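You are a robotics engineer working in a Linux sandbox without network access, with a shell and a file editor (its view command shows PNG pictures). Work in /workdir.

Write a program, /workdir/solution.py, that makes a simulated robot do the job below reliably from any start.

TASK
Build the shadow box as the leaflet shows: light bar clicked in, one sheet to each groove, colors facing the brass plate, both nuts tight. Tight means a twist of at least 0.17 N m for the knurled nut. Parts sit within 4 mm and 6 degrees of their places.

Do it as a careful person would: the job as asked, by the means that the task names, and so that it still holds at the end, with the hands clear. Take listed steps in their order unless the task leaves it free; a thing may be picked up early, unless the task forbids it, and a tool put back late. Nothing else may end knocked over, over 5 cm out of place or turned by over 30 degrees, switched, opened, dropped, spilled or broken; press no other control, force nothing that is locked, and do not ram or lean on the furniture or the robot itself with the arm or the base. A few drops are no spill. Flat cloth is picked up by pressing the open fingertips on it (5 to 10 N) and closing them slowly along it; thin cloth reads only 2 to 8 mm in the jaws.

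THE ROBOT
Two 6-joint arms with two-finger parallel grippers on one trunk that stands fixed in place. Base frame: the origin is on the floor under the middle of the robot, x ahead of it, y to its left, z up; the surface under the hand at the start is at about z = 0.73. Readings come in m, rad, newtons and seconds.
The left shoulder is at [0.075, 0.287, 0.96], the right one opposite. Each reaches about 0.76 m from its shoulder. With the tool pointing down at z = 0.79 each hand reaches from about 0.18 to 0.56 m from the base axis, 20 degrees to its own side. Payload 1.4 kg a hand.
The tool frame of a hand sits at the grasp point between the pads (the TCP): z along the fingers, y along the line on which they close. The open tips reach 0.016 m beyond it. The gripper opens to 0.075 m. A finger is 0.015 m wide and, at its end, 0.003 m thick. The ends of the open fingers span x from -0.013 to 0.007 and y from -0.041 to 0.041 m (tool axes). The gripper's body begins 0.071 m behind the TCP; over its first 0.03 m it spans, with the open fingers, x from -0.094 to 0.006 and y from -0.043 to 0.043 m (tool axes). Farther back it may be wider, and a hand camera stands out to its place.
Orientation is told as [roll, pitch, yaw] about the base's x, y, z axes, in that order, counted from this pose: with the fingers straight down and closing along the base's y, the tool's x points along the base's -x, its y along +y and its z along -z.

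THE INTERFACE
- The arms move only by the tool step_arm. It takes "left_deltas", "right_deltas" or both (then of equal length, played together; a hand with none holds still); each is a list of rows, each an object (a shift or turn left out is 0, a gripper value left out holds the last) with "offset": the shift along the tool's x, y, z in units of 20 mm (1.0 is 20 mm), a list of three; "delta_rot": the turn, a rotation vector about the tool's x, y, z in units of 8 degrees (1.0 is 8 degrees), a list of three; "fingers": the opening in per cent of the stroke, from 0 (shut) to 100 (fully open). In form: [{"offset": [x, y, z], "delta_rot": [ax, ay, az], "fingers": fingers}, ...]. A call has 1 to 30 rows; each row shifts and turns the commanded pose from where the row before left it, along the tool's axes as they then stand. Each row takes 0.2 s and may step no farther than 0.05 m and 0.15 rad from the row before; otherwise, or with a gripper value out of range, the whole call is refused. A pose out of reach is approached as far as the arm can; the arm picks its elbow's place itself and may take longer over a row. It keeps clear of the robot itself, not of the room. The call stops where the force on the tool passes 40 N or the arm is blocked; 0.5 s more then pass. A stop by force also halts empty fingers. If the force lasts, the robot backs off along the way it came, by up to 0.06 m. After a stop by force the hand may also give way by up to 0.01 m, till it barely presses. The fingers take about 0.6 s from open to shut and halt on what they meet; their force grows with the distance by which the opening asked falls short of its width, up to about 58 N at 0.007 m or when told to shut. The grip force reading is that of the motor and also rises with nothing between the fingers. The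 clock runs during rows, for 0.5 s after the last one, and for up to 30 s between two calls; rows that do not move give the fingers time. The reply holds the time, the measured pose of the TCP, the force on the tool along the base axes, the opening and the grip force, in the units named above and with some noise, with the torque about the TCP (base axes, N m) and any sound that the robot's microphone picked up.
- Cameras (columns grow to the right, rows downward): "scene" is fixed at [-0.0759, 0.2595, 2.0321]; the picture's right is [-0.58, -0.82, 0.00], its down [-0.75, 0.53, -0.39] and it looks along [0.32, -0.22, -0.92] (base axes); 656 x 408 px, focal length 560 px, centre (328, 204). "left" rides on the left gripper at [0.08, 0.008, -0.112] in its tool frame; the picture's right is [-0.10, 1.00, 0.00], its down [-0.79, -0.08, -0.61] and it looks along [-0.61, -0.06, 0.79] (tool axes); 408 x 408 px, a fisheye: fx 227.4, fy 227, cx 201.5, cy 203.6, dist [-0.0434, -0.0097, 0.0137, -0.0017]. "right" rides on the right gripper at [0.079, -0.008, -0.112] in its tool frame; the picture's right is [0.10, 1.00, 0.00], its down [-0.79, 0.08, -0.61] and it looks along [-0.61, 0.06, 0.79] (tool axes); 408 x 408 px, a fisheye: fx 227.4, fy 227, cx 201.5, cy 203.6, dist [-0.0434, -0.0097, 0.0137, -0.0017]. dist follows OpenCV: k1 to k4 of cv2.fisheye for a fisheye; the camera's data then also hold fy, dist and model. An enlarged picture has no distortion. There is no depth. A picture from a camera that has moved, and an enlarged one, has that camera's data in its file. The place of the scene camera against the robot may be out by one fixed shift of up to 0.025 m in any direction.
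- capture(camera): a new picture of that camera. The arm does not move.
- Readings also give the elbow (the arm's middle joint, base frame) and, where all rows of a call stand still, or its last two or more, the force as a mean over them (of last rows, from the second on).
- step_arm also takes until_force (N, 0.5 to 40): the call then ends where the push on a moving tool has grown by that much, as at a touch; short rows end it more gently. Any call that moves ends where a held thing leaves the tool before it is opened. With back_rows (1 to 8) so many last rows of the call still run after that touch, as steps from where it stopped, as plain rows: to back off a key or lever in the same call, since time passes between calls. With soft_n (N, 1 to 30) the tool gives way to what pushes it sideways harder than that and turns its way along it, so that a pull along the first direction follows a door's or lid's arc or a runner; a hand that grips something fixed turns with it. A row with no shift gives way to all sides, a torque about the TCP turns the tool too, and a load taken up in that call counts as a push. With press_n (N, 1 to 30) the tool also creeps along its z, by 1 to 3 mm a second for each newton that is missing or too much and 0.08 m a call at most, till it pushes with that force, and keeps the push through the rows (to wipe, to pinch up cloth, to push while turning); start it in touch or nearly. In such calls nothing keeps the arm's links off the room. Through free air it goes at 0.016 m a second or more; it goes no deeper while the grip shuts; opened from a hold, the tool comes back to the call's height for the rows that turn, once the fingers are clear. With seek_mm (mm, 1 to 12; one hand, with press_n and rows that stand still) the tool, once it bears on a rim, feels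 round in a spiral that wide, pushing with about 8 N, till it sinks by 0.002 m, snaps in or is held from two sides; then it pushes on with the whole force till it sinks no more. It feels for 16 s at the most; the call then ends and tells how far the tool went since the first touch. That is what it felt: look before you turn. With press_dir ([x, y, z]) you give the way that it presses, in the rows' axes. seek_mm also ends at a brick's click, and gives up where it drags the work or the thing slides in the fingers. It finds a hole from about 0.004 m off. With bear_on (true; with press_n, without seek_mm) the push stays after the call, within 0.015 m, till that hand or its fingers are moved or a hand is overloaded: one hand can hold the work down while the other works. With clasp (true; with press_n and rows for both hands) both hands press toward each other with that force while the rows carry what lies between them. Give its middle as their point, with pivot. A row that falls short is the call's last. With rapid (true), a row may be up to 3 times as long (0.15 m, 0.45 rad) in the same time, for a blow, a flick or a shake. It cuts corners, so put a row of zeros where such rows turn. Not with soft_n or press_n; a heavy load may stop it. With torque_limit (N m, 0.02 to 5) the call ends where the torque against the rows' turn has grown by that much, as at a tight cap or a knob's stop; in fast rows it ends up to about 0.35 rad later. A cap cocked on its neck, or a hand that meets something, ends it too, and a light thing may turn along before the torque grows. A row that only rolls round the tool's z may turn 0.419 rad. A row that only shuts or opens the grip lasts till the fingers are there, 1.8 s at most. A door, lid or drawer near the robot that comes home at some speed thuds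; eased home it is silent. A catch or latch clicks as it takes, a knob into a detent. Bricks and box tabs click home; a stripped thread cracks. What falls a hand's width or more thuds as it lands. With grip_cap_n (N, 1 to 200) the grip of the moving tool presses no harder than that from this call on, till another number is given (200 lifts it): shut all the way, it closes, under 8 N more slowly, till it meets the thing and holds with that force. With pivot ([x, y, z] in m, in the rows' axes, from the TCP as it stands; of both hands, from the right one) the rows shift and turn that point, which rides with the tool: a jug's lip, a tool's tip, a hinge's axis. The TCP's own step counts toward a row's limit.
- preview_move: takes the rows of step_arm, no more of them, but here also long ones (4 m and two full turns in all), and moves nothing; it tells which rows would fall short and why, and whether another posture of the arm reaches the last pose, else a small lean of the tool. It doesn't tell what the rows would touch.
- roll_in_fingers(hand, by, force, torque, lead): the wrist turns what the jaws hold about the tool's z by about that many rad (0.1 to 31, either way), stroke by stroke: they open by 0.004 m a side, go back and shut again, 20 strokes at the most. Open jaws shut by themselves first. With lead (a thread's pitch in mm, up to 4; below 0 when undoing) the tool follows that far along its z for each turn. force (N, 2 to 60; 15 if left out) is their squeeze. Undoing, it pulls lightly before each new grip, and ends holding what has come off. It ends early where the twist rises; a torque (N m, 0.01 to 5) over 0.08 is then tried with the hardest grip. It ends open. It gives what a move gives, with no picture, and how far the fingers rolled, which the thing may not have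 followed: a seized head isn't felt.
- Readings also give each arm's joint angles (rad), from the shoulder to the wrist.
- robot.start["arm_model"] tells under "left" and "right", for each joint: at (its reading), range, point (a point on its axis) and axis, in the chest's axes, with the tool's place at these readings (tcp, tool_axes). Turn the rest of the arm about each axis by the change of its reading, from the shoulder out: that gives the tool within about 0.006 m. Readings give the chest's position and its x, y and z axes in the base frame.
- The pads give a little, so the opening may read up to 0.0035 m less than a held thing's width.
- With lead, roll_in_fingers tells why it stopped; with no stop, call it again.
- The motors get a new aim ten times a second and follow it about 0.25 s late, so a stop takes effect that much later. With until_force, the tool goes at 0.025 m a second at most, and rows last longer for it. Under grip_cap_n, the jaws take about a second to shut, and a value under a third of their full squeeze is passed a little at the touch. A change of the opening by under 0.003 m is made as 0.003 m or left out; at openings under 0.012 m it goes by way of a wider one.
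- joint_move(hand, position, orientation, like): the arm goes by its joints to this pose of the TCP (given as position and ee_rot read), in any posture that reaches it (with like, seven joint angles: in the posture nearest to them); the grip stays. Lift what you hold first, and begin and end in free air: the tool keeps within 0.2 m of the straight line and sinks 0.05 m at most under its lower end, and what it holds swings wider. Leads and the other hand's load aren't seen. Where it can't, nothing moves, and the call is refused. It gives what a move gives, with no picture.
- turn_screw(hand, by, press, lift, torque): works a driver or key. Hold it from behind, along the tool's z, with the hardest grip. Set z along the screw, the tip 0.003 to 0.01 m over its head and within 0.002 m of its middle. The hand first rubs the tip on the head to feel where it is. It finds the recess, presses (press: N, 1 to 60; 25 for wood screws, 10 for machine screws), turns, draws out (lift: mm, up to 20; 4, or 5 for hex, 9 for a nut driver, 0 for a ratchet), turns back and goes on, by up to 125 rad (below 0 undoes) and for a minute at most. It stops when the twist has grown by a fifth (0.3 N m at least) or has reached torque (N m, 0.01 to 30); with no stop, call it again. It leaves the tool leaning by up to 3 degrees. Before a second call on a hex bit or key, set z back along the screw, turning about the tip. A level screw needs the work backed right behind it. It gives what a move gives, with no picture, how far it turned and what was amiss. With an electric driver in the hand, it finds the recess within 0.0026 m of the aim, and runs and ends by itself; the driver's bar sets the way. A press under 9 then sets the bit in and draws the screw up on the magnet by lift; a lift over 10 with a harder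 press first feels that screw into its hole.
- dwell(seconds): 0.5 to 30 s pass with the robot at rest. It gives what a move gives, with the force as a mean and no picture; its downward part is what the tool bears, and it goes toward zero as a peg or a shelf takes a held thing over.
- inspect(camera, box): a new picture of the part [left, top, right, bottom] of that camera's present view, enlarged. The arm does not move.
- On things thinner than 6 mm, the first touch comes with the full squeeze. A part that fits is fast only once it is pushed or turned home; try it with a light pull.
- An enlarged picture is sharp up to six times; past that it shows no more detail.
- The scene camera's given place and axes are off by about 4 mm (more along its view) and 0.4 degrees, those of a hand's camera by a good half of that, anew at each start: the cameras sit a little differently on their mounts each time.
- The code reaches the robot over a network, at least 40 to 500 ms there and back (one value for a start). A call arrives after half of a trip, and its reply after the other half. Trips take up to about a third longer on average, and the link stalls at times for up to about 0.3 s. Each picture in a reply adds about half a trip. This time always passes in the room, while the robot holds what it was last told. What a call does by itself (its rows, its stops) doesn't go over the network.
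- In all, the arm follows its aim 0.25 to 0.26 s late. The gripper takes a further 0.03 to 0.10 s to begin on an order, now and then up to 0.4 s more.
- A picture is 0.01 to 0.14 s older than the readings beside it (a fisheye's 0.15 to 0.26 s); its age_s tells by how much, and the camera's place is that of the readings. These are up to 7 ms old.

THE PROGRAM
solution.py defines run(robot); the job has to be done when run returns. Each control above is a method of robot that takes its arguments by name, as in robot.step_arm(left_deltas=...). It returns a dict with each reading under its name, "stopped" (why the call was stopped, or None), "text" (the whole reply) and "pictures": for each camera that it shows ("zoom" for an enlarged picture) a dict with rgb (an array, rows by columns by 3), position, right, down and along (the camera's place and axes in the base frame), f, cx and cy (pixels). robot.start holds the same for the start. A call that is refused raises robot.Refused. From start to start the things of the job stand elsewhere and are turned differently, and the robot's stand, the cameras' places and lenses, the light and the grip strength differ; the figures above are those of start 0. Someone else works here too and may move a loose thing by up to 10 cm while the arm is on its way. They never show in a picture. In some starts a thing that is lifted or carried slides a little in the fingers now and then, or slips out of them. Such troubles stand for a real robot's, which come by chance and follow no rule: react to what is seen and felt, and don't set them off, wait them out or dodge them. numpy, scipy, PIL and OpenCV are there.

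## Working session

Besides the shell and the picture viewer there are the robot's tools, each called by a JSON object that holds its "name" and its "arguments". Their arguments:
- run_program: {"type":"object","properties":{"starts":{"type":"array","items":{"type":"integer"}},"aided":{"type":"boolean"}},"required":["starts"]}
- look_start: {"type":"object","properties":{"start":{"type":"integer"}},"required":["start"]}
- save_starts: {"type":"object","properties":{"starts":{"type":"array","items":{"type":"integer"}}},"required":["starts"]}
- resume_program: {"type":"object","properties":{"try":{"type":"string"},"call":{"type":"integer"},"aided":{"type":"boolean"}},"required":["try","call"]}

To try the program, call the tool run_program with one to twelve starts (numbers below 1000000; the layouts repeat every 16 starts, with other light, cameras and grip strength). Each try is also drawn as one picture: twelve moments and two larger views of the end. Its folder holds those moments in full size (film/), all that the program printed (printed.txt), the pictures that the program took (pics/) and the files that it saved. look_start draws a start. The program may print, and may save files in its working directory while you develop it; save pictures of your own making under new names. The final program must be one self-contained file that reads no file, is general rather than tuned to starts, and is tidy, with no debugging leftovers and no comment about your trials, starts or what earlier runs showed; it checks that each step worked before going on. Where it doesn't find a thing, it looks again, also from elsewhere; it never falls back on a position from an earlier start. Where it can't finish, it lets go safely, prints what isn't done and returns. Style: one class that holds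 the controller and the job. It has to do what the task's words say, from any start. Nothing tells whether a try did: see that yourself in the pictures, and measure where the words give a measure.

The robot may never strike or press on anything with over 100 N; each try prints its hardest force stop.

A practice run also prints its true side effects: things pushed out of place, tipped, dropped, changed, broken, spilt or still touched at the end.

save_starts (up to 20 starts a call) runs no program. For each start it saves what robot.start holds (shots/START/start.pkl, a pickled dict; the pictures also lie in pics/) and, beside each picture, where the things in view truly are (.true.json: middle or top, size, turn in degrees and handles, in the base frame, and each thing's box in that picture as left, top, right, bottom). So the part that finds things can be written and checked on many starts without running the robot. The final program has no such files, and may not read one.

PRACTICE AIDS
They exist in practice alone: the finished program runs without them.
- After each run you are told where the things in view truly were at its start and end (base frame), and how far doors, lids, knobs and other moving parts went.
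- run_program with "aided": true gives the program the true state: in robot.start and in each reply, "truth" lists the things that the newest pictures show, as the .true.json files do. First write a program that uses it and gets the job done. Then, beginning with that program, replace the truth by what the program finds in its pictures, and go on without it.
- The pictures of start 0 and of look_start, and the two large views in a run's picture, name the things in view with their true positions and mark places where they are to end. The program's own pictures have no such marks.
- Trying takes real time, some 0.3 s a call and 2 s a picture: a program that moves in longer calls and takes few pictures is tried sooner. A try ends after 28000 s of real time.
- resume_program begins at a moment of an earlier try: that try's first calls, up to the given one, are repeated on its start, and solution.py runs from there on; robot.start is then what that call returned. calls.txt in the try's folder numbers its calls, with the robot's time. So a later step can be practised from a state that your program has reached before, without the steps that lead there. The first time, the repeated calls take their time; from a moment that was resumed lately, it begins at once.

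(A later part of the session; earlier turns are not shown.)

```bash
cd /workdir && ls && wc -l src/*.py && ls tmp | head -100 && cat dev/build.sh
```

```text
__pycache__
dev
pics
runs
shots
solution.py
src
start0
tmp
  213 src/a_math.py
  180 src/b_shapes.py
  153 src/c_vision.py
  338 src/d_filter.py
  107 src/e_motion.py
  140 src/f_plan.py
  215 src/g_find.py
  233 src/h_hold.py
  121 src/i_seat.py
  199 src/j_steps.py
   77 src/k_main.py
 1976 total
d1.txt
d2.txt
dbr.py
dry.py
e1.py
e2.py
e3.py
e4.py
e5.py
e6.py
ed.py
f1.py
f2.py
fall.py
feas.py
feas2.py
feas3.py
fing.py
fing2.py
h.py
ht.py
k.py
l.sh
lf.py
lg.py
m.png
m1.png
mont.py
mv.py
o1.txt
o2.txt
oc.py
rb.py
rec.py
res1.pkl
s.sh
s1.py
s2.py
s3.py
scenes0.png
scenes1.png
sd.py
seg.sh
sl.py
src_039
src_041
src_v1
src_v2
steps.py
sv.py
sv2.py
t1.py
t2.py
t3.py
t4.py
t5.py
t6.py
t7.py
tab.py
v.py
w.py
#!/bin/bash
# usage: dev/build.sh 'python line or file' [run_startN call] -> solution.py
cd /workdir; cat src/[a-y]_*.py dev/dbg.py dev/devjob.py > solution.py
if [ -f "$1" ]; then cat "$1" >> solution.py; else echo "$1" >> solution.py; fi
if [ -n "$2" ]; then python3 -c "
import base64,zlib,glob
f=glob.glob('runs/$2/ck_$3.pkl')[0]
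print('CK=%r'%base64.b64encode(zlib.compress(open(f,'rb').read())).decode())" >> solution.py; fi
python3 -m py_compile solution.py && echo built
```

```bash
cd /workdir && cat src/a_math.py src/b_shapes.py
```

```text
"""Builds the shadow box with two arms and their hand cameras.

The arms' readings are several degrees off, so the program keeps a model of the scene: the
shape of every part, where it stands and how each arm errs. A Kalman filter fits that model
to the edges in each picture, and every move is aimed through it.
"""
from contextlib import suppress
from functools import lru_cache, partial
from itertools import chain as linked, islice, product, repeat
from types import SimpleNamespace

import cv2
import numpy as np
from scipy.optimize import linear_sum_assignment
from scipy.sparse.csgraph import dijkstra
from scipy.spatial import ConvexHull
from scipy.spatial.distance import cdist
from scipy.spatial.transform import Rotation

MM = 0.001
DEG = np.pi / 180
X, Y, Z = np.eye(3)
COMPASS = np.array([X, Y, -X, -Y])


# ---------------------------------------------------------------- rigid motions

def turn(vector):
    return cv2.Rodrigues(np.asarray(vector, float))[0]


def frame(position=(0, 0, 0), rotation=None):
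    pose = np.eye(4)
    pose[:3, 3] = position
    if rotation is not None:
        pose[:3, :3] = rotation
    return pose


def spot(x=0.0, y=0.0, z=0.0, yaw=0.0):
    return frame((x, y, z), turn(Z * yaw))


def spin(vector):
    return frame(rotation=turn(vector))


def inverse(pose):
    return frame(-pose[:3, :3].T @ pose[:3, 3], pose[:3, :3].T)


def carry(pose, points):
    return np.asarray(points) @ pose[:3, :3].T + pose[:3, 3]


def nudge(twist):
    return frame(twist[:3], turn(twist[3:]))


def twist_of(pose):
    return np.r_[pose[:3, 3], Rotation.from_matrix(pose[:3, :3]).as_rotvec()]


def adjoint(pose):
    """Maps a small motion in a frame's own axes to the same motion about the base origin."""
    rotation, matrix = pose[:3, :3], np.zeros((6, 6))
    matrix[:3, :3] = matrix[3:, 3:] = rotation
    matrix[:3, 3:] = np.cross(pose[:3, 3], rotation.T).T
    return matrix


def between(first, second, share):
    step = twist_of(inverse(first) @ second)
    return first @ nudge(step * share)


def lifted(pose, height):
    return spot(z=height) @ pose


def heading(pose):
    return np.arctan2(pose[1, 0], pose[0, 0])


def wrap(angle):
    return (angle + np.pi) % (2 * np.pi) - np.pi


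def fan(yaw, width):
    """Directions about a given one (all in degrees), the nearest first."""
    return yaw + np.array(sorted(range(-width, width + 1, 15), key=abs))


def unit(vectors):
    return vectors / (np.linalg.norm(vectors, axis=-1, keepdims=True) + 1e-12)


def outside(points, low, high):
    """Distance from a box, below zero within it."""
    gaps = np.maximum(low - points, points - high)
    return np.sqrt((gaps.clip(0) ** 2).sum(-1)) + gaps.max(-1).clip(None, 0)


# ---------------------------------------------------------------- the arms

HANDS = {"left": 1, "right": -1}
OTHER = {"left": "right", "right": "left"}
TIP = np.array([0.0, 0.0, 0.016])
DOWN = np.diag([-1.0, 1.0, -1.0])
SHOULDER = np.array([0.06, 0.3, 0.96])
SHOULDER_OUT, UPPER_ARM, WRIST = 0.02, 0.264, 0.074
FOREARM, ELBOW_BEND = np.hypot(0.245, 0.06), np.arctan2(0.06, 0.245)
TCP_FROM_WRIST = np.array([0.044, 0.0, 0.1663])
JOINT_LOW = np.array([-2.583, -1.536, ELBOW_BEND + 0.15, -1.536, 0.035, -2.059])
JOINT_HIGH = np.array([3.019, 2.059, 3.054, 1.536, 3.107, 2.059])
LINK_MASS = np.array([1.2, 1.0, 0.4, 0.4, 0.7])
STIFFNESS = np.array([80, 80, 80, 10, 10, 10])
FRICTION = np.array([0.004, 0.0005, 0.002, 0.0065, 0.007, 0.006])
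FRICTION_PER_TORQUE = np.array([0, 0.0017, 0.0017, 0, 0, 0])


def pointing(yaw=0.0, tilt=0.0, lean=0.0):
    """Tool axes: fingers down, tilted away from the camera's side, leant, then turned."""
    return turn(Z * yaw) @ turn(X * lean) @ turn(-Y * tilt) @ DOWN


def pinch(point, *angles):
    """The tool's pose with its fingertips at a point (millimetres)."""
    return frame(np.array(point) * MM, pointing(*angles)) @ frame(-TIP)


def about_tips(vector):
    return frame(TIP) @ spin(vector) @ frame(-TIP)


def shoulder(hand):
    return SHOULDER * [1, HANDS[hand], 1]


def chain(hand, joints):
    """A point on each joint's axis, the axes, and the tool's pose."""
    side = HANDS[hand]
    base = turn(-Z * side * joints[0])
    out, across = base[:, 0], base[:, 1]
    fore = joints[1] + joints[2] - ELBOW_BEND
    wrist = base @ turn(Y * (joints[1:4].sum() - np.pi))
    tool = wrist @ turn(X * side * (joints[4] - np.pi / 2)) @ turn(Z * side * joints[5]) @ DOWN
    links = [shoulder(hand), SHOULDER_OUT * out,
             UPPER_ARM * (np.sin(joints[1]) * out + np.cos(joints[1]) * Z),
             FOREARM * (np.sin(fore) * out + np.cos(fore) * Z), -WRIST * wrist[:, 2], np.zeros(3)]
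    points = np.cumsum(links, axis=0)
    axes = np.array([-side * Z, across, across, across, side * wrist[:, 0], -side * tool[:, 2]])
    return points, axes, frame(points[5] + tool @ TCP_FROM_WRIST, tool)


def solve(hand, pose):
    """Joint angles for a tool pose; past full stretch the elbow's angle tells by how much."""
    side = HANDS[hand]
    centre = carry(pose, -TCP_FROM_WRIST) - shoulder(hand)
    azimuth = np.arctan2(centre[1], centre[0])
    m = turn(-Z * azimuth) @ pose[:3, :3] @ DOWN
    pitch, swing = np.arctan2(m[0, 2], m[2, 2]), -np.arcsin(np.clip(m[1, 2], -1, 1))
    out = np.hypot(centre[0], centre[1]) - SHOULDER_OUT + WRIST * np.sin(pitch)
    up = centre[2] + WRIST * np.cos(pitch)
    cosine = (out ** 2 + up ** 2 - UPPER_ARM ** 2 - FOREARM ** 2) / (2 * UPPER_ARM * FOREARM)
    elbow = np.arccos(max(cosine, -1)) if cosine <= 1 else 1 - cosine
    lift = np.arctan2(out, up) - np.arctan2(FOREARM * np.sin(elbow),
                                            UPPER_ARM + FOREARM * np.cos(elbow))
    elbow += ELBOW_BEND
    return np.array([-side * azimuth, lift, elbow, pitch + np.pi - lift - elbow,
                     side * swing + np.pi / 2, side * np.arctan2(m[1, 0], m[1, 1])])


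def arm_points(hand, joints):
    points = chain(hand, joints)[0]
    return np.linspace(points[1:4], points[2:5], 6)[1:].reshape(-1, 3)


def joint_room(joints):
    """Angle left to the nearest joint limit; below zero the posture is out of reach."""
    room = np.minimum(joints - JOINT_LOW, JOINT_HIGH - joints)
    room[2] /= 2
    return room.min()


def strain(postures):
    """What it costs to take these postures: about one at a joint's limit, soon less within it."""
    return np.exp(-min(map(joint_room, postures)) / (4 * DEG))


def gravity_torques(points, axes, tool):
    centres = np.array([(points[1] + points[2]) / 2, (points[2] + points[3]) / 2, points[4],
                        points[4], carry(tool, [-0.04, 0, -0.1])])
    masses = 9.8 * LINK_MASS * (np.arange(1, 6) >= np.arange(6)[:, None])
    moments = masses @ centres - masses.sum(1)[:, None] * points
    return axes[:, 1] * moments[:, 0] - axes[:, 0] * moments[:, 1]


def screws(hand, joints):
    """How each joint shifts and turns the tool."""
    points, axes, tool = chain(hand, joints)
    return np.c_[np.cross(axes, tool[:3, 3] - points), axes].T


def lag_terms(hand, joints, way, anchor):
    """How far joints lag their aim: by friction, the aim's offset, own weight and the load."""
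    points, axes, tool = chain(hand, joints)
    torques, motions = gravity_torques(points, axes, tool), screws(hand, joints)
    friction = np.diag(way * (FRICTION + FRICTION_PER_TORQUE * abs(torques)))
    offset = np.linalg.solve(motions.T @ motions + 1e-4 * np.eye(6), motions.T)
    return np.c_[friction, offset @ adjoint(frame(anchor - tool[:3, 3])),
                 np.diag(torques / STIFFNESS)[:, 1:3], motions[2] / STIFFNESS]



# ---------------------------------------------------------------- shapes (millimetres)

def solid(points, tone=0, edges=True):
    """A convex piece. Its tone tells if its outline is darker (-1) than what lies behind."""
    hull = ConvexHull(np.array(points, float) * MM, qhull_options="Qt")
    piece = SimpleNamespace(hulls=[hull], edges=[])
    for face, other in enumerate(hull.neighbors if edges else []):
        for k in np.flatnonzero(other > face):
            first, second = hull.equations[face, :3], hull.equations[other[k], :3]
            if first @ second < 0.9999:
                ends = hull.points[np.delete(hull.simplices[face], k)]
                piece.edges.append([*ends.ravel(), *first, *second, first @ second > 0.85, tone])
    return piece


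def block(xs, ys, zs, **kind):
    return solid(list(product(xs, ys, zs)), **kind)


def ring(x, y, z, radius, count=24):
    angles = np.arange(count) * 2 * np.pi / count
    return [(x + radius * np.cos(a), y + radius * np.sin(a), z) for a in angles]


def rod(x, y, radius, low, high, count=24, **kind):
    return solid(ring(x, y, low, radius, count) + ring(x, y, high, radius, count), **kind)


def lines(points, normal, closed=True):
    """Edges that lie in a face: the rim of a slot, the border of a print."""
    points = np.array(points, float) * MM
    pairs = list(zip(points, np.roll(points, -1, axis=0)))[:None if closed else -1]
    return SimpleNamespace(hulls=[], edges=[[*a, *b, *normal, *normal, False, 0] for a, b in pairs])


def rectangle(xs, ys, z):
    return lines([(xs[0], ys[0], z), (xs[1], ys[0], z), (xs[1], ys[1], z), (xs[0], ys[1], z)], Z)


def skin(hulls, spacing=9 * MM):
    """Points spread over the faces of convex pieces."""
    points = []
    for a, b, c in np.vstack([hull.points[hull.simplices] for hull in hulls]):
        count = int(1.5 * np.linalg.norm([b - a, c - b, a - c], axis=1).max() / spacing) + 1
        i, j = np.triu_indices(count + 1)
        points.append(a + np.outer(j, b - a) / count + np.outer(i, c - b) / count)
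    points = np.vstack(points)
    spaced = points[np.unique(np.round(points / spacing), axis=0, return_index=True)[1]]
    return np.vstack([spaced] + [hull.points[hull.vertices] for hull in hulls])


def shape(*pieces, width=0, colour=None, fallen=()):
    """Edges to be seen, planes that hide, boxes to keep clear of, and the ways it may rest."""
    hulls = [hull for piece in pieces for hull in piece.hulls]
    corners = np.vstack([hull.points[hull.vertices] for hull in hulls])
    along = Y if np.ptp(corners[:, 1]) > np.ptp(corners[:, 0]) + MM else X
    rests = [spin(along * angle * DEG) for angle in (0, *fallen)]
    rests = [frame(-carry(rest, corners.mean(0)) * (1, 1, 0) * (k > 0)
                   - Z * carry(rest, corners)[:, 2].min()) @ rest for k, rest in enumerate(rests)]
    return SimpleNamespace(edges=np.array([e for piece in pieces for e in piece.edges], float),
                           planes=[np.unique(hull.equations.round(7), axis=0) for hull in hulls],
                           boxes=np.array([(hull.min_bound, hull.max_bound) for hull in hulls]),
                           corners=corners, skin=skin(hulls), along=along, rests=rests,
                           width=width * MM, colour=colour)


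def both(size):
    return -size, size


def plinth_shape():
    pieces = [block(both(112), both(62), (0, 26), tone=-1), rectangle(both(60.4), (30.45, 39.55), 26),
              lines([(x, -62.6, z) for x, z in ((-35, 6), (35, 6), (35, 20), (-35, 20))], -Y)]
    for s in both(1):
        pieces += [rectangle((s * 71, s * 85.5), both(50.25), 26), 
                   solid([p for z, r in ((25, 3), (164.5, 3), (167, 1.5)) for p in ring(s * 99, 0, z, r, 16)])]
    return shape(*pieces, width=22.5, colour=WALNUT)


def side_shape():
    body = block(both(7), both(50), (0, 132), tone=-1)
    body.edges = [e for e in body.edges if min(e[0], e[3]) < 0 or min(e[2], e[5]) < MM]
    teeth, grooves = [(7, -50, 132)], []
    for y in np.arange(-3, 4) * 14:
        teeth += [(7, y - 3.8, 132), (-1, y - 3.8, 132), (-1, y + 3.8, 132), (7, y + 3.8, 132)]
        wall = [(3.8, 132), (1.75, 123), (1.75, 17)]
        grooves.append(lines([(7, y - w, z) for w, z in wall] + [(7, y + w, z) for w, z in wall[::-1]],
                             X, closed=False))
    return shape(body, *grooves, lines(teeth + [(7, 50, 132)], Z, closed=False), width=14,
                 colour=WALNUT, fallen=both(90))


def bar_shape():
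    places = (np.arange(8) - 3.5) * 14.3
    lamps = [rectangle((x - 2.63, x + 2.63), both(2.63), 18.2) for x in places]
    return shape(block(both(60), both(4.3), (0, 18)), *lamps, width=8.6, colour=WHITE, fallen=[90])


def lid_shape():
    holes = [lines(ring(x, 0, 12, 3.5, 12), Z) for x in both(99)]
    return shape(block(both(112), both(62), (0, 12), tone=-1), rod(0, 0, 11, 24, 36, edges=False),
                 *holes, width=22, colour=WALNUT)


def nut_shape():
    return shape(rod(0, 0, 11.2, 4, 14), rod(0, 0, 6.5, 0, 5, 12), lines(ring(0, 0, 14, 3.3, 12), Z),
                 width=22.4, colour=BRASS, fallen=[90])


def tray_shape(sheet_racks, side_racks=()):
    pieces = []
    for s in both(1):
        for inset in (0, 3.8):
            pieces += [lines([(s * (130 - inset), y, 12) for y in both(152)], Z, closed=False),
                       lines([(x, s * (160 - inset), 12) for x in both(122)], Z, closed=False)]
        pieces += [block((s * 130, s * 126), both(160), (0, 12), edges=False),
                   block(both(130), (s * 160, s * 156), (0, 12), edges=False)]
        pieces += [block((x - 55, x + 55), (y + s * 1.8, y + s * 8.2), (5, 24)) for x, y in sheet_racks]
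        pieces += [block((x + s * 8, x + s * 14.3), (y - 35, y + 35), (5, 21)) for x, y in side_racks]
    return shape(block(both(126), both(156), (0, 5), edges=False), *pieces, width=3.8)


@lru_cache(maxsize=None)
def hand_shape(gap):
    """Fingers, rails, motor and camera in the tool frame, for an opening in millimetres."""
    pieces = [block((-95, 8), both(44), (-95, -62), edges=False),
              rod(-44, 0, 30, -200, -93, 8, edges=False),
              block((-14, 72), both(13), (-127, -116), edges=False)]
    sections = [(16, -4.5, 3), (-10, -30, 8), (-32, -52, 19), (-53, -97, 31), (-68, -97, 31)]
    for s, pair in product(both(1), zip(sections, sections[1:])):
        pieces.append(solid([(x, s * (gap / 2 + y), z) for z, back, thick in pair
                             for x in (back, 7) for y in (0, thick)], edges=False))
    for s, ends in product(both(1), FINGER_OUTLINE):
        pieces.append(lines([(x, s * (gap / 2 + y), z) for x, y, z in ends], X, closed=False))
    form = shape(*pieces, block((72, 104), both(20), (-137, -105), edges=False))
    form.planes.pop()
    return form


def edge_pinches(half, height, yaw=0):
    """Grasps of a plate by its faces, along its foot and its upright edges."""
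    spots = [(s * (half - 12), z, 90 * s) for s in both(1) for z in np.linspace(15, height - 25, 4)]
    spots += [(x, 12, 180) for x in np.linspace(20 - half, half - 20, 3)]
    return [spot(yaw=yaw) @ spot(x * MM, 0, z * MM) @ spin(Y * (angle + skew) * DEG) @ pinch(0 * Z, way)
            for x, z, angle in spots for skew in (-50, -25, 0, 25, 50) for way in (0, np.pi)]


def room_between(first, second, pose):
    """The least gap between two shapes, the second at a pose in the frame of the first."""
    return min((carry(motion, form.skin) @ planes[:, :3].T + planes[:, 3]).max(1).min()
               for form, other, motion in ((second, first, pose), (first, second, inverse(pose)))
               for planes in other.planes)


FINGER_OUTLINE = [((7, 1, 15.1), (7, 2.6, 15.1)), ((7, 3.35, 12), (7, 6, -3)),
                  ((-4.1, 0, 16), (-19.9, 0, -3))]
WALNUT, BRASS, WHITE = (108, 79, 65), (220, 190, 80), (300, 295, 270)
PAPER_RACKS = [(-38, y) for y in (-124, -62, 0, 62, 124)]
SIDE_RACKS = [(95, -75), (95, 75)]
WOOD_RACKS = [(0, 78), (0, 128)]
PLINTH, SIDE, BAR, LID, NUT = plinth_shape(), side_shape(), bar_shape(), lid_shape(), nut_shape()
SHEET = shape(block(both(76.4), both(1.2), (0, 112)), width=2.4)
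SHEET_BORDER = MM * np.array([(x, -1.2, z) for x in range(-70, 71, 10) for z in range(67, 108, 10)
                              if abs(x) == 70 or z == 107])
# The sheets with their colours, in the order of their grooves from the back.
SHEETS = {"back board": (190, 160, 55), "moon": (105, 135, 165), "fir": (75, 118, 85),
          "squirrel": (115, 60, 55), "cat": (172, 105, 60), "rabbit": (45, 45, 45),
          "front pane": (200, 195, 185)}
TRAYS = {"left": "paper tray", "right": "wood tray"}
RACKED = {"left": list(SHEETS)[1:-1], "right": ["back board", "front pane"]}
NUTS = {"left": "left nut", "right": "right nut"}
BASES = ["paper tray", "wood tray", "plinth"]
LOOSE = {"lid": LID, "light bar": BAR, "right nut": NUT, "left nut": NUT}
PAPER_TRAY, WOOD_TRAY = tray_shape(PAPER_RACKS, SIDE_RACKS), tray_shape(WOOD_RACKS)
TABLE, TRAY_FLOOR, LID_TOP, SHELF_FRONT = 0.73, 5 * MM, 152 * MM, 0.16
# The shelf that the arms stand on, and their shoulders.
TRUNK = shape(block((-300, SHELF_FRONT / MM), both(440), (790, 875)),
              *[rod(60, y, 55, 875, 1000, 8) for y in both(300)])
```

```bash
cd /workdir && cat src/c_vision.py src/d_filter.py
```

```text
# ---------------------------------------------------------------- pictures

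def project(picture, points):
    """Pixels of points given in the camera's frame."""
    if "dist" in picture:
        radius = np.hypot(points[..., 0], points[..., 1]) + 1e-12
        angle = np.arctan2(radius, points[..., 2])
        scale = angle * np.polyval([*picture["dist"][::-1], 1], angle ** 2) / radius
    else:
        scale = 1 / np.maximum(points[..., 2], 1e-6)
    focal = picture["f"], picture.get("fy", picture["f"])
    return points[..., :2] * scale[..., None] * focal + (picture["cx"], picture["cy"])


def in_picture(picture, pixels, border=3):
    size = np.array(picture["rgb"].shape[1::-1])
    inside = ((pixels > border) & (pixels < size - border)).all(-1)
    if "dist" in picture:
        inside &= np.linalg.norm(pixels - size / 2, axis=-1) < 0.53 * size[0]
    return inside


def pick(image, pixels):
    grid = (pixels - 0.5).astype(np.float32)
    return cv2.remap(image, grid[..., 0], grid[..., 1], cv2.INTER_LINEAR,
                     borderMode=cv2.BORDER_REPLICATE)


def tint(colours):
    """Colours as points that lie the closer together the more alike they look."""
    red, green, blue = np.moveaxis(np.asarray(colours, np.float32), -1, 0)
    total = red + green + blue + 30
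    return np.stack([(red - green) / total, (green - blue) / total, 0.08 * np.log(total)], axis=-1)


def likeness(colours, wanted):
    tolerance = 0.035 + 0.2 * np.linalg.norm(tint(wanted)[:2])
    return np.exp(-0.5 * ((tint(colours) - tint(wanted)) ** 2).sum(-1) / tolerance ** 2)


def edge_fields(view):
    """For eight courses, how clearly an edge of that course passes near each pixel."""
    slopes = np.stack([cv2.Sobel(view, -1, 0, 1), cv2.Sobel(view, -1, 1, 0)], axis=-1) / 4
    brightness = view.mean(2) + 30
    fields = []
    for angle in np.arange(8) * np.pi / 8:
        across = slopes @ np.float32([-np.sin(angle), np.cos(angle)])
        along = slopes @ np.float32([np.cos(angle), np.sin(angle)])
        contrast = (np.linalg.norm(across, axis=2) - 2 * np.linalg.norm(along, axis=2)) / brightness
        contrast = cv2.GaussianBlur(contrast, (0, 0), 1).clip(0)
        field = cv2.dilate(contrast / (contrast + 0.08), np.ones((3, 3)))
        fields.append(cv2.GaussianBlur(field, (0, 0), 1))
    return [field - 0.5 * cv2.blur(field, (25, 25)) for field in fields]


def template(form, rest):
    """A resting shape from above: marks on its edges, their courses, spots on it and round it."""
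    edges = form.edges[(form.edges[:, 6:12].reshape(-1, 2, 3) @ rest[2, :3]).max(1) > 0.99]
    starts, ends = carry(rest, edges[:, :3]), carry(rest, edges[:, 3:6])
    run = np.r_[0, np.cumsum(np.linalg.norm(ends - starts, axis=1))]
    places = np.interp((np.arange(120) + 0.5) / 120 * run[-1], run, range(len(run)))
    which = places.astype(int)
    courses = (ends - starts)[which]
    marks = starts[which] + (places - which)[:, None] * courses
    top, half = Z * np.median(marks[:, 2]), np.ptp(marks, axis=0) / 2
    spots = top + half * [(x, y, 0) for x in np.linspace(-0.7, 0.7, 6) for y in both(0.4)]
    rim = COMPASS * (half + 7 * MM)
    halo = [top + rim[k] + np.outer(np.linspace(-0.4, 0.4, 5), rim[k - 1]) for k in range(4)]
    return marks, np.arctan2(courses[:, 1], courses[:, 0]), spots, halo


def screened(points, eye, planes):
    """Which points a convex piece hides from the eye."""
    start = points @ planes[:, :3].T + planes[:, 3] + 0.25 * MM
    slope = planes[:, :3] @ eye + planes[:, 3] + 0.25 * MM - start
    share = -start / np.where(abs(slope) < 1e-12, 1e-12, slope)
    enters = np.where(slope < 0, share, 0).max(1, initial=0)
    leaves = np.where(slope >= 0, share, 1).min(1, initial=1)
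    return enters < leaves


def behind_trunk(points, eye):
    return np.any([screened(points, eye, planes) for planes in TRUNK.planes], axis=0)


def edge_profiles(picture, marks, reach):
    """Strength (0 to 1) and slope of colour steps across each mark, at half-pixel steps."""
    steps = np.arange(-2 * reach - 1, 2 * reach + 2) / 2
    across = marks.pixels[:, None] + steps[:, None] * marks.normals[:, None]
    along = marks.normals[:, None, ::-1] * (-1.5, 1.5)
    strips = [pick(picture["smooth"], across + k * along) for k in (-1, 0, 1)]
    strip = sum(strips) / 3
    change = strip[:, 2:] - strip[:, :-2]
    slope = np.linalg.norm(change, axis=2)
    askew = np.linalg.norm(strips[2] - strips[0], axis=2)[:, 1:-1] / 3
    contrast = (slope - askew - picture["grain"]) / (strip[:, 1:-1].mean(2) + 30)
    strength = np.clip(contrast / 0.07, 0, None)
    strength = strength / (1 + strength)
    strength[change.sum(2) * marks.tones[:, None] > 0] *= 0.3
    peak = np.zeros_like(slope, bool)
    peak[:, 1:-1] = (slope[:, 1:-1] >= slope[:, 2:]) & (slope[:, 1:-1] > slope[:, :-2])
    return strength * peak * in_picture(picture, across[:, 1:-1], 1), slope


def nearest_edges(strength, slope, spread):
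    """Distance to the likeliest edge across each mark, and that edge's strength."""
    steps = (np.arange(strength.shape[1]) - strength.shape[1] // 2) / 2
    best = (strength * np.exp(-0.5 * (steps / spread) ** 2)).argmax(1).clip(1, len(steps) - 2)
    rows = np.arange(len(best))
    before, middle, after = (slope[rows, best + k] for k in (-1, 0, 1))
    shift = (before - after) / np.minimum(2 * (before - 2 * middle + after), -1e-6)
    return steps[best] + shift.clip(-0.5, 0.5) / 2, strength[rows, best]


def shown_share(marks, which, hits=0.0, count=0.5):
    """The share of some marks that lie on edges, with so many hits in so many taken for granted."""
    due = np.maximum(marks.due, marks.hits)
    return (marks.hits[which].sum() + hits) / (due[which].sum() + count)


def all_round(marks):
    """How well the marks lie on edges, with each of the four sides counted alike."""
    outward = np.sign((marks.normals * (marks.pixels - marks.pixels.mean(0))).sum(1))
    angles = np.arctan2(*marks.normals.T * outward)
    sides = np.round((angles - np.angle(np.exp(2j * angles).sum()) / 2) / (np.pi / 2)) % 4
    return np.mean([shown_share(marks, sides == k) for k in range(4)])


def likeliest_shift(strength, modes, rng):
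    """Anneals a swarm over the uncertain directions; modes holds pixels per sigma."""
    sizes = np.sqrt((modes ** 2).mean(0))
    swarm = rng.normal(size=(1500, len(sizes))) * 1.3
    swarm[0] = 0
    middle, rows = strength.shape[1] // 2, np.arange(len(strength)) * strength.shape[1]
    blur = max(sizes[0] / 2.5, 1.2)
    while True:
        width = int(4 * blur) + 1
        field = strength.copy()
        for k in range(1, width):
            fade = np.exp(-0.5 * (k / 2 / blur) ** 2)
            np.maximum(field[:, k:], strength[:, :-k] * fade, out=field[:, k:])
            np.maximum(field[:, :-k], strength[:, k:] * fade, out=field[:, :-k])
        cells = (swarm @ modes.T * 2 + middle + 0.5).astype(int).clip(0, 2 * middle)
        scores = field.ravel()[cells + rows].mean(1) - 0.002 * (swarm ** 2).sum(1)
        elite = swarm[np.argsort(-scores)[:100]]
        if blur < 0.8:
            return elite[0]
        swarm = np.repeat(elite, 12, axis=0)
        swarm += rng.normal(size=swarm.shape) * np.minimum(0.5 * blur / sizes, 0.6)
        swarm[:100] = elite
        blur /= 1.3


# ---------------------------------------------------------------- the job

# An arm's errors: joint zeros, sag per N m, its base, its camera's mount, and what is left.
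ZERO, SAG, BASE, MOUNT, REST = (slice(6 * k, 6 * k + 6) for k in range(5))
REST_SPREAD = np.repeat([0.7 * MM, 0.2 * DEG], 3)
ARM_SPREAD = np.r_[np.array([1, 1, 1, 2.5, 2.5, 2.5]) * DEG,
                   np.array([0.01, 0.1, 0.15, 0.6, 0.6, 0.01]) * DEG,
                   np.repeat([5 * MM, 0.6 * DEG], 3), np.repeat([2 * MM, 0.25 * DEG], 3), REST_SPREAD]
ARM_STRAY = ARM_SPREAD * np.repeat([0.1, 0.1, 0.1, 0, 2], 6)
# What makes an arm lag its aim, in the order of lag_terms.
OFFSET, WEIGHT = slice(6, 12), slice(14, 15)
LAG_SPREAD = np.r_[np.full(6, 0.3), np.repeat([1.5 * MM, 0.25 * DEG], 3), 0.04, 0.04, 0.5]
LAG_DRIFT = np.r_[np.full(6, 0.02), np.repeat([0.5 * MM, 0.1 * DEG], 3), 0.005, 0.005, 0.02]
# The shares of a shape's edges that a picture has to show: to follow it, and to find it anew.
FOUND, LIKELY, SURE, CLEAR = 0.48, 0.56, 0.7, 0.75
# A nut's pitch, the twist that makes it tight, what the joints add to that, and the push on it.
PITCH, TIGHT, WRIST_FRICTION, BEARING = 1 * MM, 0.17, 0.16, 10
AIM_SCATTER = np.repeat([0.5 * MM, 0.13 * DEG], 3)


def spread(x=0.05, y=0.05, z=0.05, roll=0.02, pitch=0.02, yaw=0.02):
    """Standard deviations of a pose, from millimetres and degrees."""
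    return np.array([x * MM, y * MM, z * MM, roll * DEG, pitch * DEG, yaw * DEG])


class Setback(Exception):
    """A step has not worked; lost names the parts that may not be where they are thought to be."""

    def __init__(self, message, *lost):
        super().__init__(message)
        self.lost = lost


class ShadowBoxJob:
    def __init__(self, robot):
        self.robot = robot
        self.rng = np.random.default_rng(0)
        self.parts = {}
        self.furniture = {"table": [(-1, -2, 0), (2, 2, TABLE)],
                          "shelf": TRUNK.boxes[0],
                          "trunk": [(-0.3, -0.2, 0), (0.02, 0.2, 2)]}
        self.slid = dict.fromkeys(HANDS, 0.0)
        self.arms = {hand: SimpleNamespace(index=30 * k, errors=np.zeros(30), joints=None)
                     for k, hand in enumerate(HANDS)}
        self.covariance = np.diag(np.tile(ARM_SPREAD, 2) ** 2)
        self.note(robot.start)
        self.lenses = {hand: robot.start["pictures"][hand] for hand in HANDS}
        for hand, arm in self.arms.items():
            arm.mount = inverse(arm.read) @ self.given_camera(self.lenses[hand])
            self.stand(arm)
            arm.lag, arm.trust = np.r_[np.ones(6), np.zeros(9)], np.diag(LAG_SPREAD ** 2)
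        self.list_parts()

    # ------------------------------------------------------------ the model of the scene

    def list_parts(self):
        """Enters all parts, with the place where the search for each is to begin."""
        self.put("plinth", spot(0.38, 0, TABLE), spread(), form=PLINTH)
        for hand, form, racks in (("left", PAPER_TRAY, PAPER_RACKS), ("right", WOOD_TRAY, WOOD_RACKS)):
            self.put(TRAYS[hand], spot(0.39, 0.3 * HANDS[hand], TABLE, -np.pi / 2), spread(), form=form)
            for name, rack in zip(RACKED[hand], racks):
                self.put(name, spot(*np.array(rack) * MM, TRAY_FLOOR),
                         spread(2, 0.5, 0.2, 2.5, 0.1, 0.5), TRAYS[hand], SHEET)
        for hand, rack in zip(HANDS, SIDE_RACKS):
            self.put(hand + " side", spot(*np.array(rack) * MM, TRAY_FLOOR),
                     spread(1, 3, 0.2, 0.2, 1.5, 1), "paper tray", SIDE)
        for name, form in LOOSE.items():
            self.put(name, spot(z=TRAY_FLOOR), spread(), "wood tray", form)
        self.missing, self.strayed, self.toppled = {*BASES, *LOOSE}, set(), set()

    def note(self, reply):
        """Takes in the readings; the farther an arm has gone, the less its last sight holds."""
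        self.reply = reply
        for hand, arm in self.arms.items():
            angles = Rotation.from_euler("xyz", reply[hand + "_ee_rot"]).as_matrix()
            arm.read = frame(reply[hand + "_position"], angles @ DOWN)
            arm.gap = reply[hand + "_finger_gap"]
            arm.force = np.array(reply[hand + "_force"])
            joints = solve(hand, arm.read)
            if arm.joints is not None:
                self.fade(arm, np.exp(-0.01 - np.linalg.norm(joints - arm.joints) / 0.8))
            arm.joints = joints

    def fade(self, arm, kept):
        rest = np.arange(30)[REST] + arm.index
        arm.errors[REST] *= kept
        self.covariance[rest] *= kept
        self.covariance[:, rest] *= kept
        self.covariance[rest, rest] += REST_SPREAD ** 2 * (1 - kept ** 2)

    @staticmethod
    def given_camera(picture):
        axes = np.array([picture["right"], picture["down"], picture["along"]]).T
        return frame(picture["position"], Rotation.from_matrix(axes).as_matrix())

    def put(self, name, pose, doubt, parent=None, form=None):
        """Enters a part anew, at a pose in its parent's frame: a part, a hand or the room."""
        if name not in self.parts:
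            self.parts[name] = SimpleNamespace(index=len(self.covariance), form=form)
            self.covariance = np.pad(self.covariance, (0, 6))
        part = self.parts[name]
        part.pose, part.parent = pose, parent
        own = np.arange(6) + part.index
        self.covariance[own] = self.covariance[:, own] = 0
        self.covariance[own, own] = doubt ** 2

    def loosen(self, name, doubt):
        """Adds doubt to a part's pose: in its own axes, or in the tool's if it is held."""
        part = self.parts[name]
        modes = adjoint(inverse(part.pose) if part.parent in HANDS else np.eye(4)) * doubt
        own = slice(part.index, part.index + 6)
        self.covariance[own, own] += modes @ modes.T

    def true_tool(self, hand, joints):
        """Where the tool truly is at these readings, and how that follows from the errors."""
        arm, base = self.arms[hand], frame(shoulder(hand))
        torques = gravity_torques(*chain(hand, joints))
        points, axes, tool = chain(hand, joints + arm.errors[ZERO] + arm.errors[SAG] * torques)
        tool = base @ nudge(arm.errors[BASE]) @ inverse(base) @ tool @ nudge(arm.errors[REST])
        slopes = np.zeros((6, len(self.covariance)))
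        own = slopes[:, arm.index:arm.index + 30]
        own[:, ZERO] = np.c_[np.cross(points, axes), axes].T
        own[:, SAG] = own[:, ZERO] * torques
        own[:, BASE], own[:, REST] = adjoint(base), adjoint(tool)
        return tool, slopes

    def locate(self, name):
        """Pose of a part or a tool in the room, with its slopes along the filter's state."""
        if name is None:
            return np.eye(4), np.zeros((6, len(self.covariance)))
        if name in self.arms:
            return self.true_tool(name, self.arms[name].joints)
        part = self.parts[name]
        pose, slopes = self.locate(part.parent)
        pose = pose @ part.pose
        slopes[:, part.index:part.index + 6] = adjoint(pose)
        return pose, slopes

    def where(self, name):
        return self.locate(name)[0]

    def camera(self, hand):
        arm = self.arms[hand]
        pose, slopes = self.locate(hand)
        pose = pose @ arm.mount @ nudge(arm.errors[MOUNT])
        slopes[:, arm.index:arm.index + 30][:, MOUNT] = adjoint(pose)
        return pose, slopes

    def state(self):
        return ({hand: arm.errors.copy() for hand, arm in self.arms.items()},
                {name: part.pose for name, part in self.parts.items()})

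    def set_state(self, state, change):
        for hand, arm in self.arms.items():
            arm.errors = state[0][hand] + change[arm.index:arm.index + 30]
        for name, part in self.parts.items():
            part.pose = state[1][name] @ nudge(change[part.index:part.index + 6])

    # ------------------------------------------------------------ seeing

    def photo(self, hand, points=None, margin=8):
        """A picture from a hand, enlarged about these points if any are given."""
        if points is None:
            picture = self.robot.capture(camera=hand)["pictures"][hand]
        else:
            lens = self.lenses[hand]
            pixels = project(lens, carry(inverse(self.camera(hand)[0]), points))
            size = np.array(lens["rgb"].shape[1::-1])
            pixels = pixels.clip(0.08 * size, 0.92 * size)
            middle = (pixels.min(0) + pixels.max(0)) / 2
            half = np.maximum(np.ptp(pixels, axis=0) / 2 + margin, 30)
            box = np.r_[middle - half, middle + half].clip(*np.outer((0.04, 0.96), np.tile(size, 2)))
            picture = self.robot.inspect(camera=hand, box=[int(v) for v in box])["pictures"]["zoom"]
        return self.develop(hand, picture)

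    def develop(self, hand, picture):
        smooth = cv2.GaussianBlur(picture["rgb"].astype(np.float32), (0, 0), 0.6)
        grain = np.median(np.linalg.norm(smooth[:, 1:] - smooth[:, :-1], axis=2))
        return dict(picture, hand=hand, smooth=smooth, grain=0.5 * grain + 0.3)

    def in_sight(self, points, eye, gone=None):
        """Which points no part and no hand hides."""
        seen = np.ones(len(points), bool)
        for name, form in self.things().items():
            back = inverse(self.where(name))
            own, own_eye = carry(back, points), carry(back, eye)
            for planes in form.planes * (name != gone):
                seen[seen] = ~screened(own[seen], own_eye, planes)
        return seen

    def marks_on(self, picture, names):
        """Points along the parts' edges, and how surely the picture should show each."""
        camera = self.camera(picture["hand"])[0]
        found = []
        for number, name in enumerate(names):
            pose, edges = self.where(name), self.things()[name].edges
            to_camera = inverse(camera) @ pose
            rays = unit(inverse(to_camera)[:3, 3] - edges[:, :3])
            facing = np.c_[(edges[:, 6:9] * rays).sum(1), (edges[:, 9:12] * rays).sum(1)]
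            outline = facing.prod(1) < 0
            shown = outline | (facing.min(1) > 0) & (edges[:, 12] == 0)
            ends = project(picture, carry(to_camera, edges[:, :6].reshape(-1, 2, 3)))
            lengths = np.linalg.norm(ends[:, 1] - ends[:, 0], axis=1)
            counts = np.round(np.minimum(lengths / 5, 150) + 0.15).astype(int) * shown
            which = np.repeat(np.arange(len(edges)), counts)
            share = (np.arange(len(which)) - (np.cumsum(counts) - counts)[which] + 0.5) / counts[which]
            edges, course = edges[which], edges[which, 3:6] - edges[which, :3]
            own = edges[:, :3] + share[:, None] * course
            found.append(np.c_[carry(pose, own), own, unit(course), edges[:, 6:9] + edges[:, 9:12],
                               edges[:, 13] * outline[which], np.full(len(own), number)])
        table = np.vstack(found)
        ahead = carry(inverse(camera), table[:, :3])
        table = table[in_picture(picture, project(picture, ahead)) & (ahead[:, 2] > 0.01)]
        table = table[self.in_sight(table[:, :3], camera[:3, 3])]
        return SimpleNamespace(own=table[:, 3:6], course=table[:, 6:9], outward=table[:, 9:12],
                               tone=table[:, 12], part=table[:, 13].astype(int), names=names,
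                               due=np.where(behind_trunk(table[:, :3], camera[:3, 3]), 0.35, 1))

    def lay(self, picture, marks):
        """Lays the marks over the picture; slopes tells how the state shifts them crosswise."""
        camera, camera_slopes = self.camera(picture["hand"])
        count = len(marks.own)
        marks.pixels, marks.normals = np.zeros((2, count, 2))
        marks.tones, marks.scales = np.zeros((2, count))
        marks.slopes = np.zeros((count, len(self.covariance)))
        for number, name in enumerate(marks.names):
            mine = marks.part == number
            pose, slopes = self.locate(name)
            points = carry(pose, marks.own[mine])
            pixels = project(picture, carry(inverse(camera), points))
            flow = np.stack([project(picture, carry(inverse(camera), points + 1e-5 * axis)) - pixels
                             for axis in np.eye(3)], axis=2) / 1e-5
            normals = unit(np.einsum("nij,nj->ni", flow, marks.course[mine] @ pose[:3, :3].T))
            normals = normals[:, ::-1] * (-1, 1)
            pull = np.einsum("ni,nij->nj", normals, flow)
            outward = (pull * (marks.outward[mine] @ pose[:3, :3].T)).sum(1)
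            marks.pixels[mine], marks.normals[mine] = pixels, normals
            marks.tones[mine] = marks.tone[mine] * np.sign(outward)
            marks.scales[mine] = np.linalg.norm(pull, axis=1)
            marks.slopes[mine] = np.c_[pull, np.cross(points, pull)] @ (slopes - camera_slopes)

    def match(self, picture, names):
        """Fits the named parts to a picture and returns the fit, without taking it over."""
        start, change = self.state(), np.zeros(len(self.covariance))
        values, vectors = np.linalg.eigh(self.covariance)
        root = vectors * np.sqrt(values.clip(0))
        fit = SimpleNamespace(start=start, change=change, covariance=self.covariance, quality=0.0,
                              first=0.0, likeness=0.0, evidence=-np.inf, count=0, surprise=0.0)
        marks = self.marks_on(picture, names)
        if len(marks.own) < 30:
            return fit
        self.lay(picture, marks)
        modes = marks.slopes @ root
        reach = int(min(3 * np.sqrt((modes ** 2).sum(1).max()) + 4, 90))
        _, sizes, ways = np.linalg.svd(modes, full_matrices=False)
        ways = ways[sizes > 0.5 * np.sqrt(len(modes))][:8]
        white = np.zeros(len(root))
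        if len(ways):
            few = slice(None, None, len(modes) // 500 + 1)
            strength = edge_profiles(picture, marks, reach)[0]
            white = likeliest_shift(strength[few], modes[few] @ ways.T, self.rng) @ ways
        for number, slack in enumerate((3.0, 2.0, 1.5, 1.0, 1.0)):
            self.set_state(start, root @ white)
            if number in (0, 2):
                marks = self.marks_on(picture, names)
            if len(marks.own) < 30:
                self.set_state(start, change)
                return fit
            self.lay(picture, marks)
            noise = np.hypot(0.35, 0.12 * MM * marks.scales)
            offsets, strength = nearest_edges(*edge_profiles(picture, marks, 7), 1.5 * slack * noise[:, None] / 0.5)
            modes, step = marks.slopes @ root, np.zeros(len(root))
            for _ in range(3):
                misses = (offsets - modes @ step) / (slack * noise)
                weights = strength / (1 + misses ** 2 / 2) ** 2 / (2.5 * noise) ** 2
                information = np.eye(len(root)) + modes.T @ (modes * weights[:, None])
                step = np.linalg.solve(information, modes.T @ (weights * offsets) - white)
            white = white + step
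        misses = (offsets - modes @ step) / noise
        marks.hits = np.minimum(2 * strength, 1) * np.exp(-misses ** 2 / 4.5)
        fit.change, fit.covariance = root @ white, root @ np.linalg.solve(information, root.T)
        fit.first = shown_share(marks, marks.part == 0, 2, 4)
        fit.quality = min(shown_share(marks, marks.part >= 0), fit.first,
                          shown_share(marks, marks.part > 0, 10, 10) + 0.1)
        fit.likeness = min(fit.quality, all_round(marks))
        fit.evidence = (marks.hits - 0.4 * marks.due).sum()
        fit.count, fit.surprise = len(misses), np.linalg.norm(white)
        fit.marks = marks
        self.set_state(start, change)
        return fit

    def adopt(self, fit):
        self.set_state(fit.start, fit.change)
        self.covariance = (fit.covariance + fit.covariance.T) / 2

    def match_astray(self, picture, names, strays=(), swing=0):
        """Like match, but for an arm and parts that are farther off, or a load that has swung."""
        state, covariance = self.state(), self.covariance.copy()
        own = np.arange(30) + self.arms[picture["hand"]].index
        self.covariance[own, own] += ARM_STRAY ** 2
        for name, doubt in strays:
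            self.loosen(name, doubt)
        if swing:
            part = self.parts[names[0]]
            part.pose = about_tips(Y * swing * DEG) @ part.pose
        fit = self.match(picture, names)
        self.set_state(state, 0 * fit.change)
        self.covariance = covariance
        return fit

    def see(self, picture, *names, strays=()):
        """Updates the model if the named parts are in a picture; strays tell how they may be off."""
        best = self.match(picture, names)
        held = bool(strays) and names[0] in self.load("left") + self.load("right")
        guesses = [([], 0)] + [([stray], 0) for stray in strays]
        guesses += [(strays[:1], way * swing) for swing in (7, 14, 21, 28) * held for way in both(1)]
        for stray, swing in guesses:
            if best.first < SURE if swing else best.quality < CLEAR:
                fit = self.match_astray(picture, names, stray, swing)
                best = fit if fit.quality > best.quality + 0.05 else best
        if best.quality >= FOUND:
            self.adopt(best)
        return best.quality >= FOUND

    def outline(self, name, margin=0.0):
        corners = carry(self.where(name), self.parts[name].form.corners)
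        return np.vstack(corners + margin * COMPASS[:, None])

    def look(self, hand, *names, about=None, strays=()):
        """Takes an enlarged picture of parts and tells if they were found in it."""
        picture = self.photo(hand, self.outline(names[0], 0.015) if about is None else about)
        return self.see(picture, *names, strays=strays)

    def sight_fingers(self, hand):
        """The fingertips show how the camera sits on its mount."""
        self.grip(hand, 0.03)
        self.look(hand, hand, about=carry(self.where(hand), [(0, -0.025, 0.016), (0, 0.025, -0.02)]))
```

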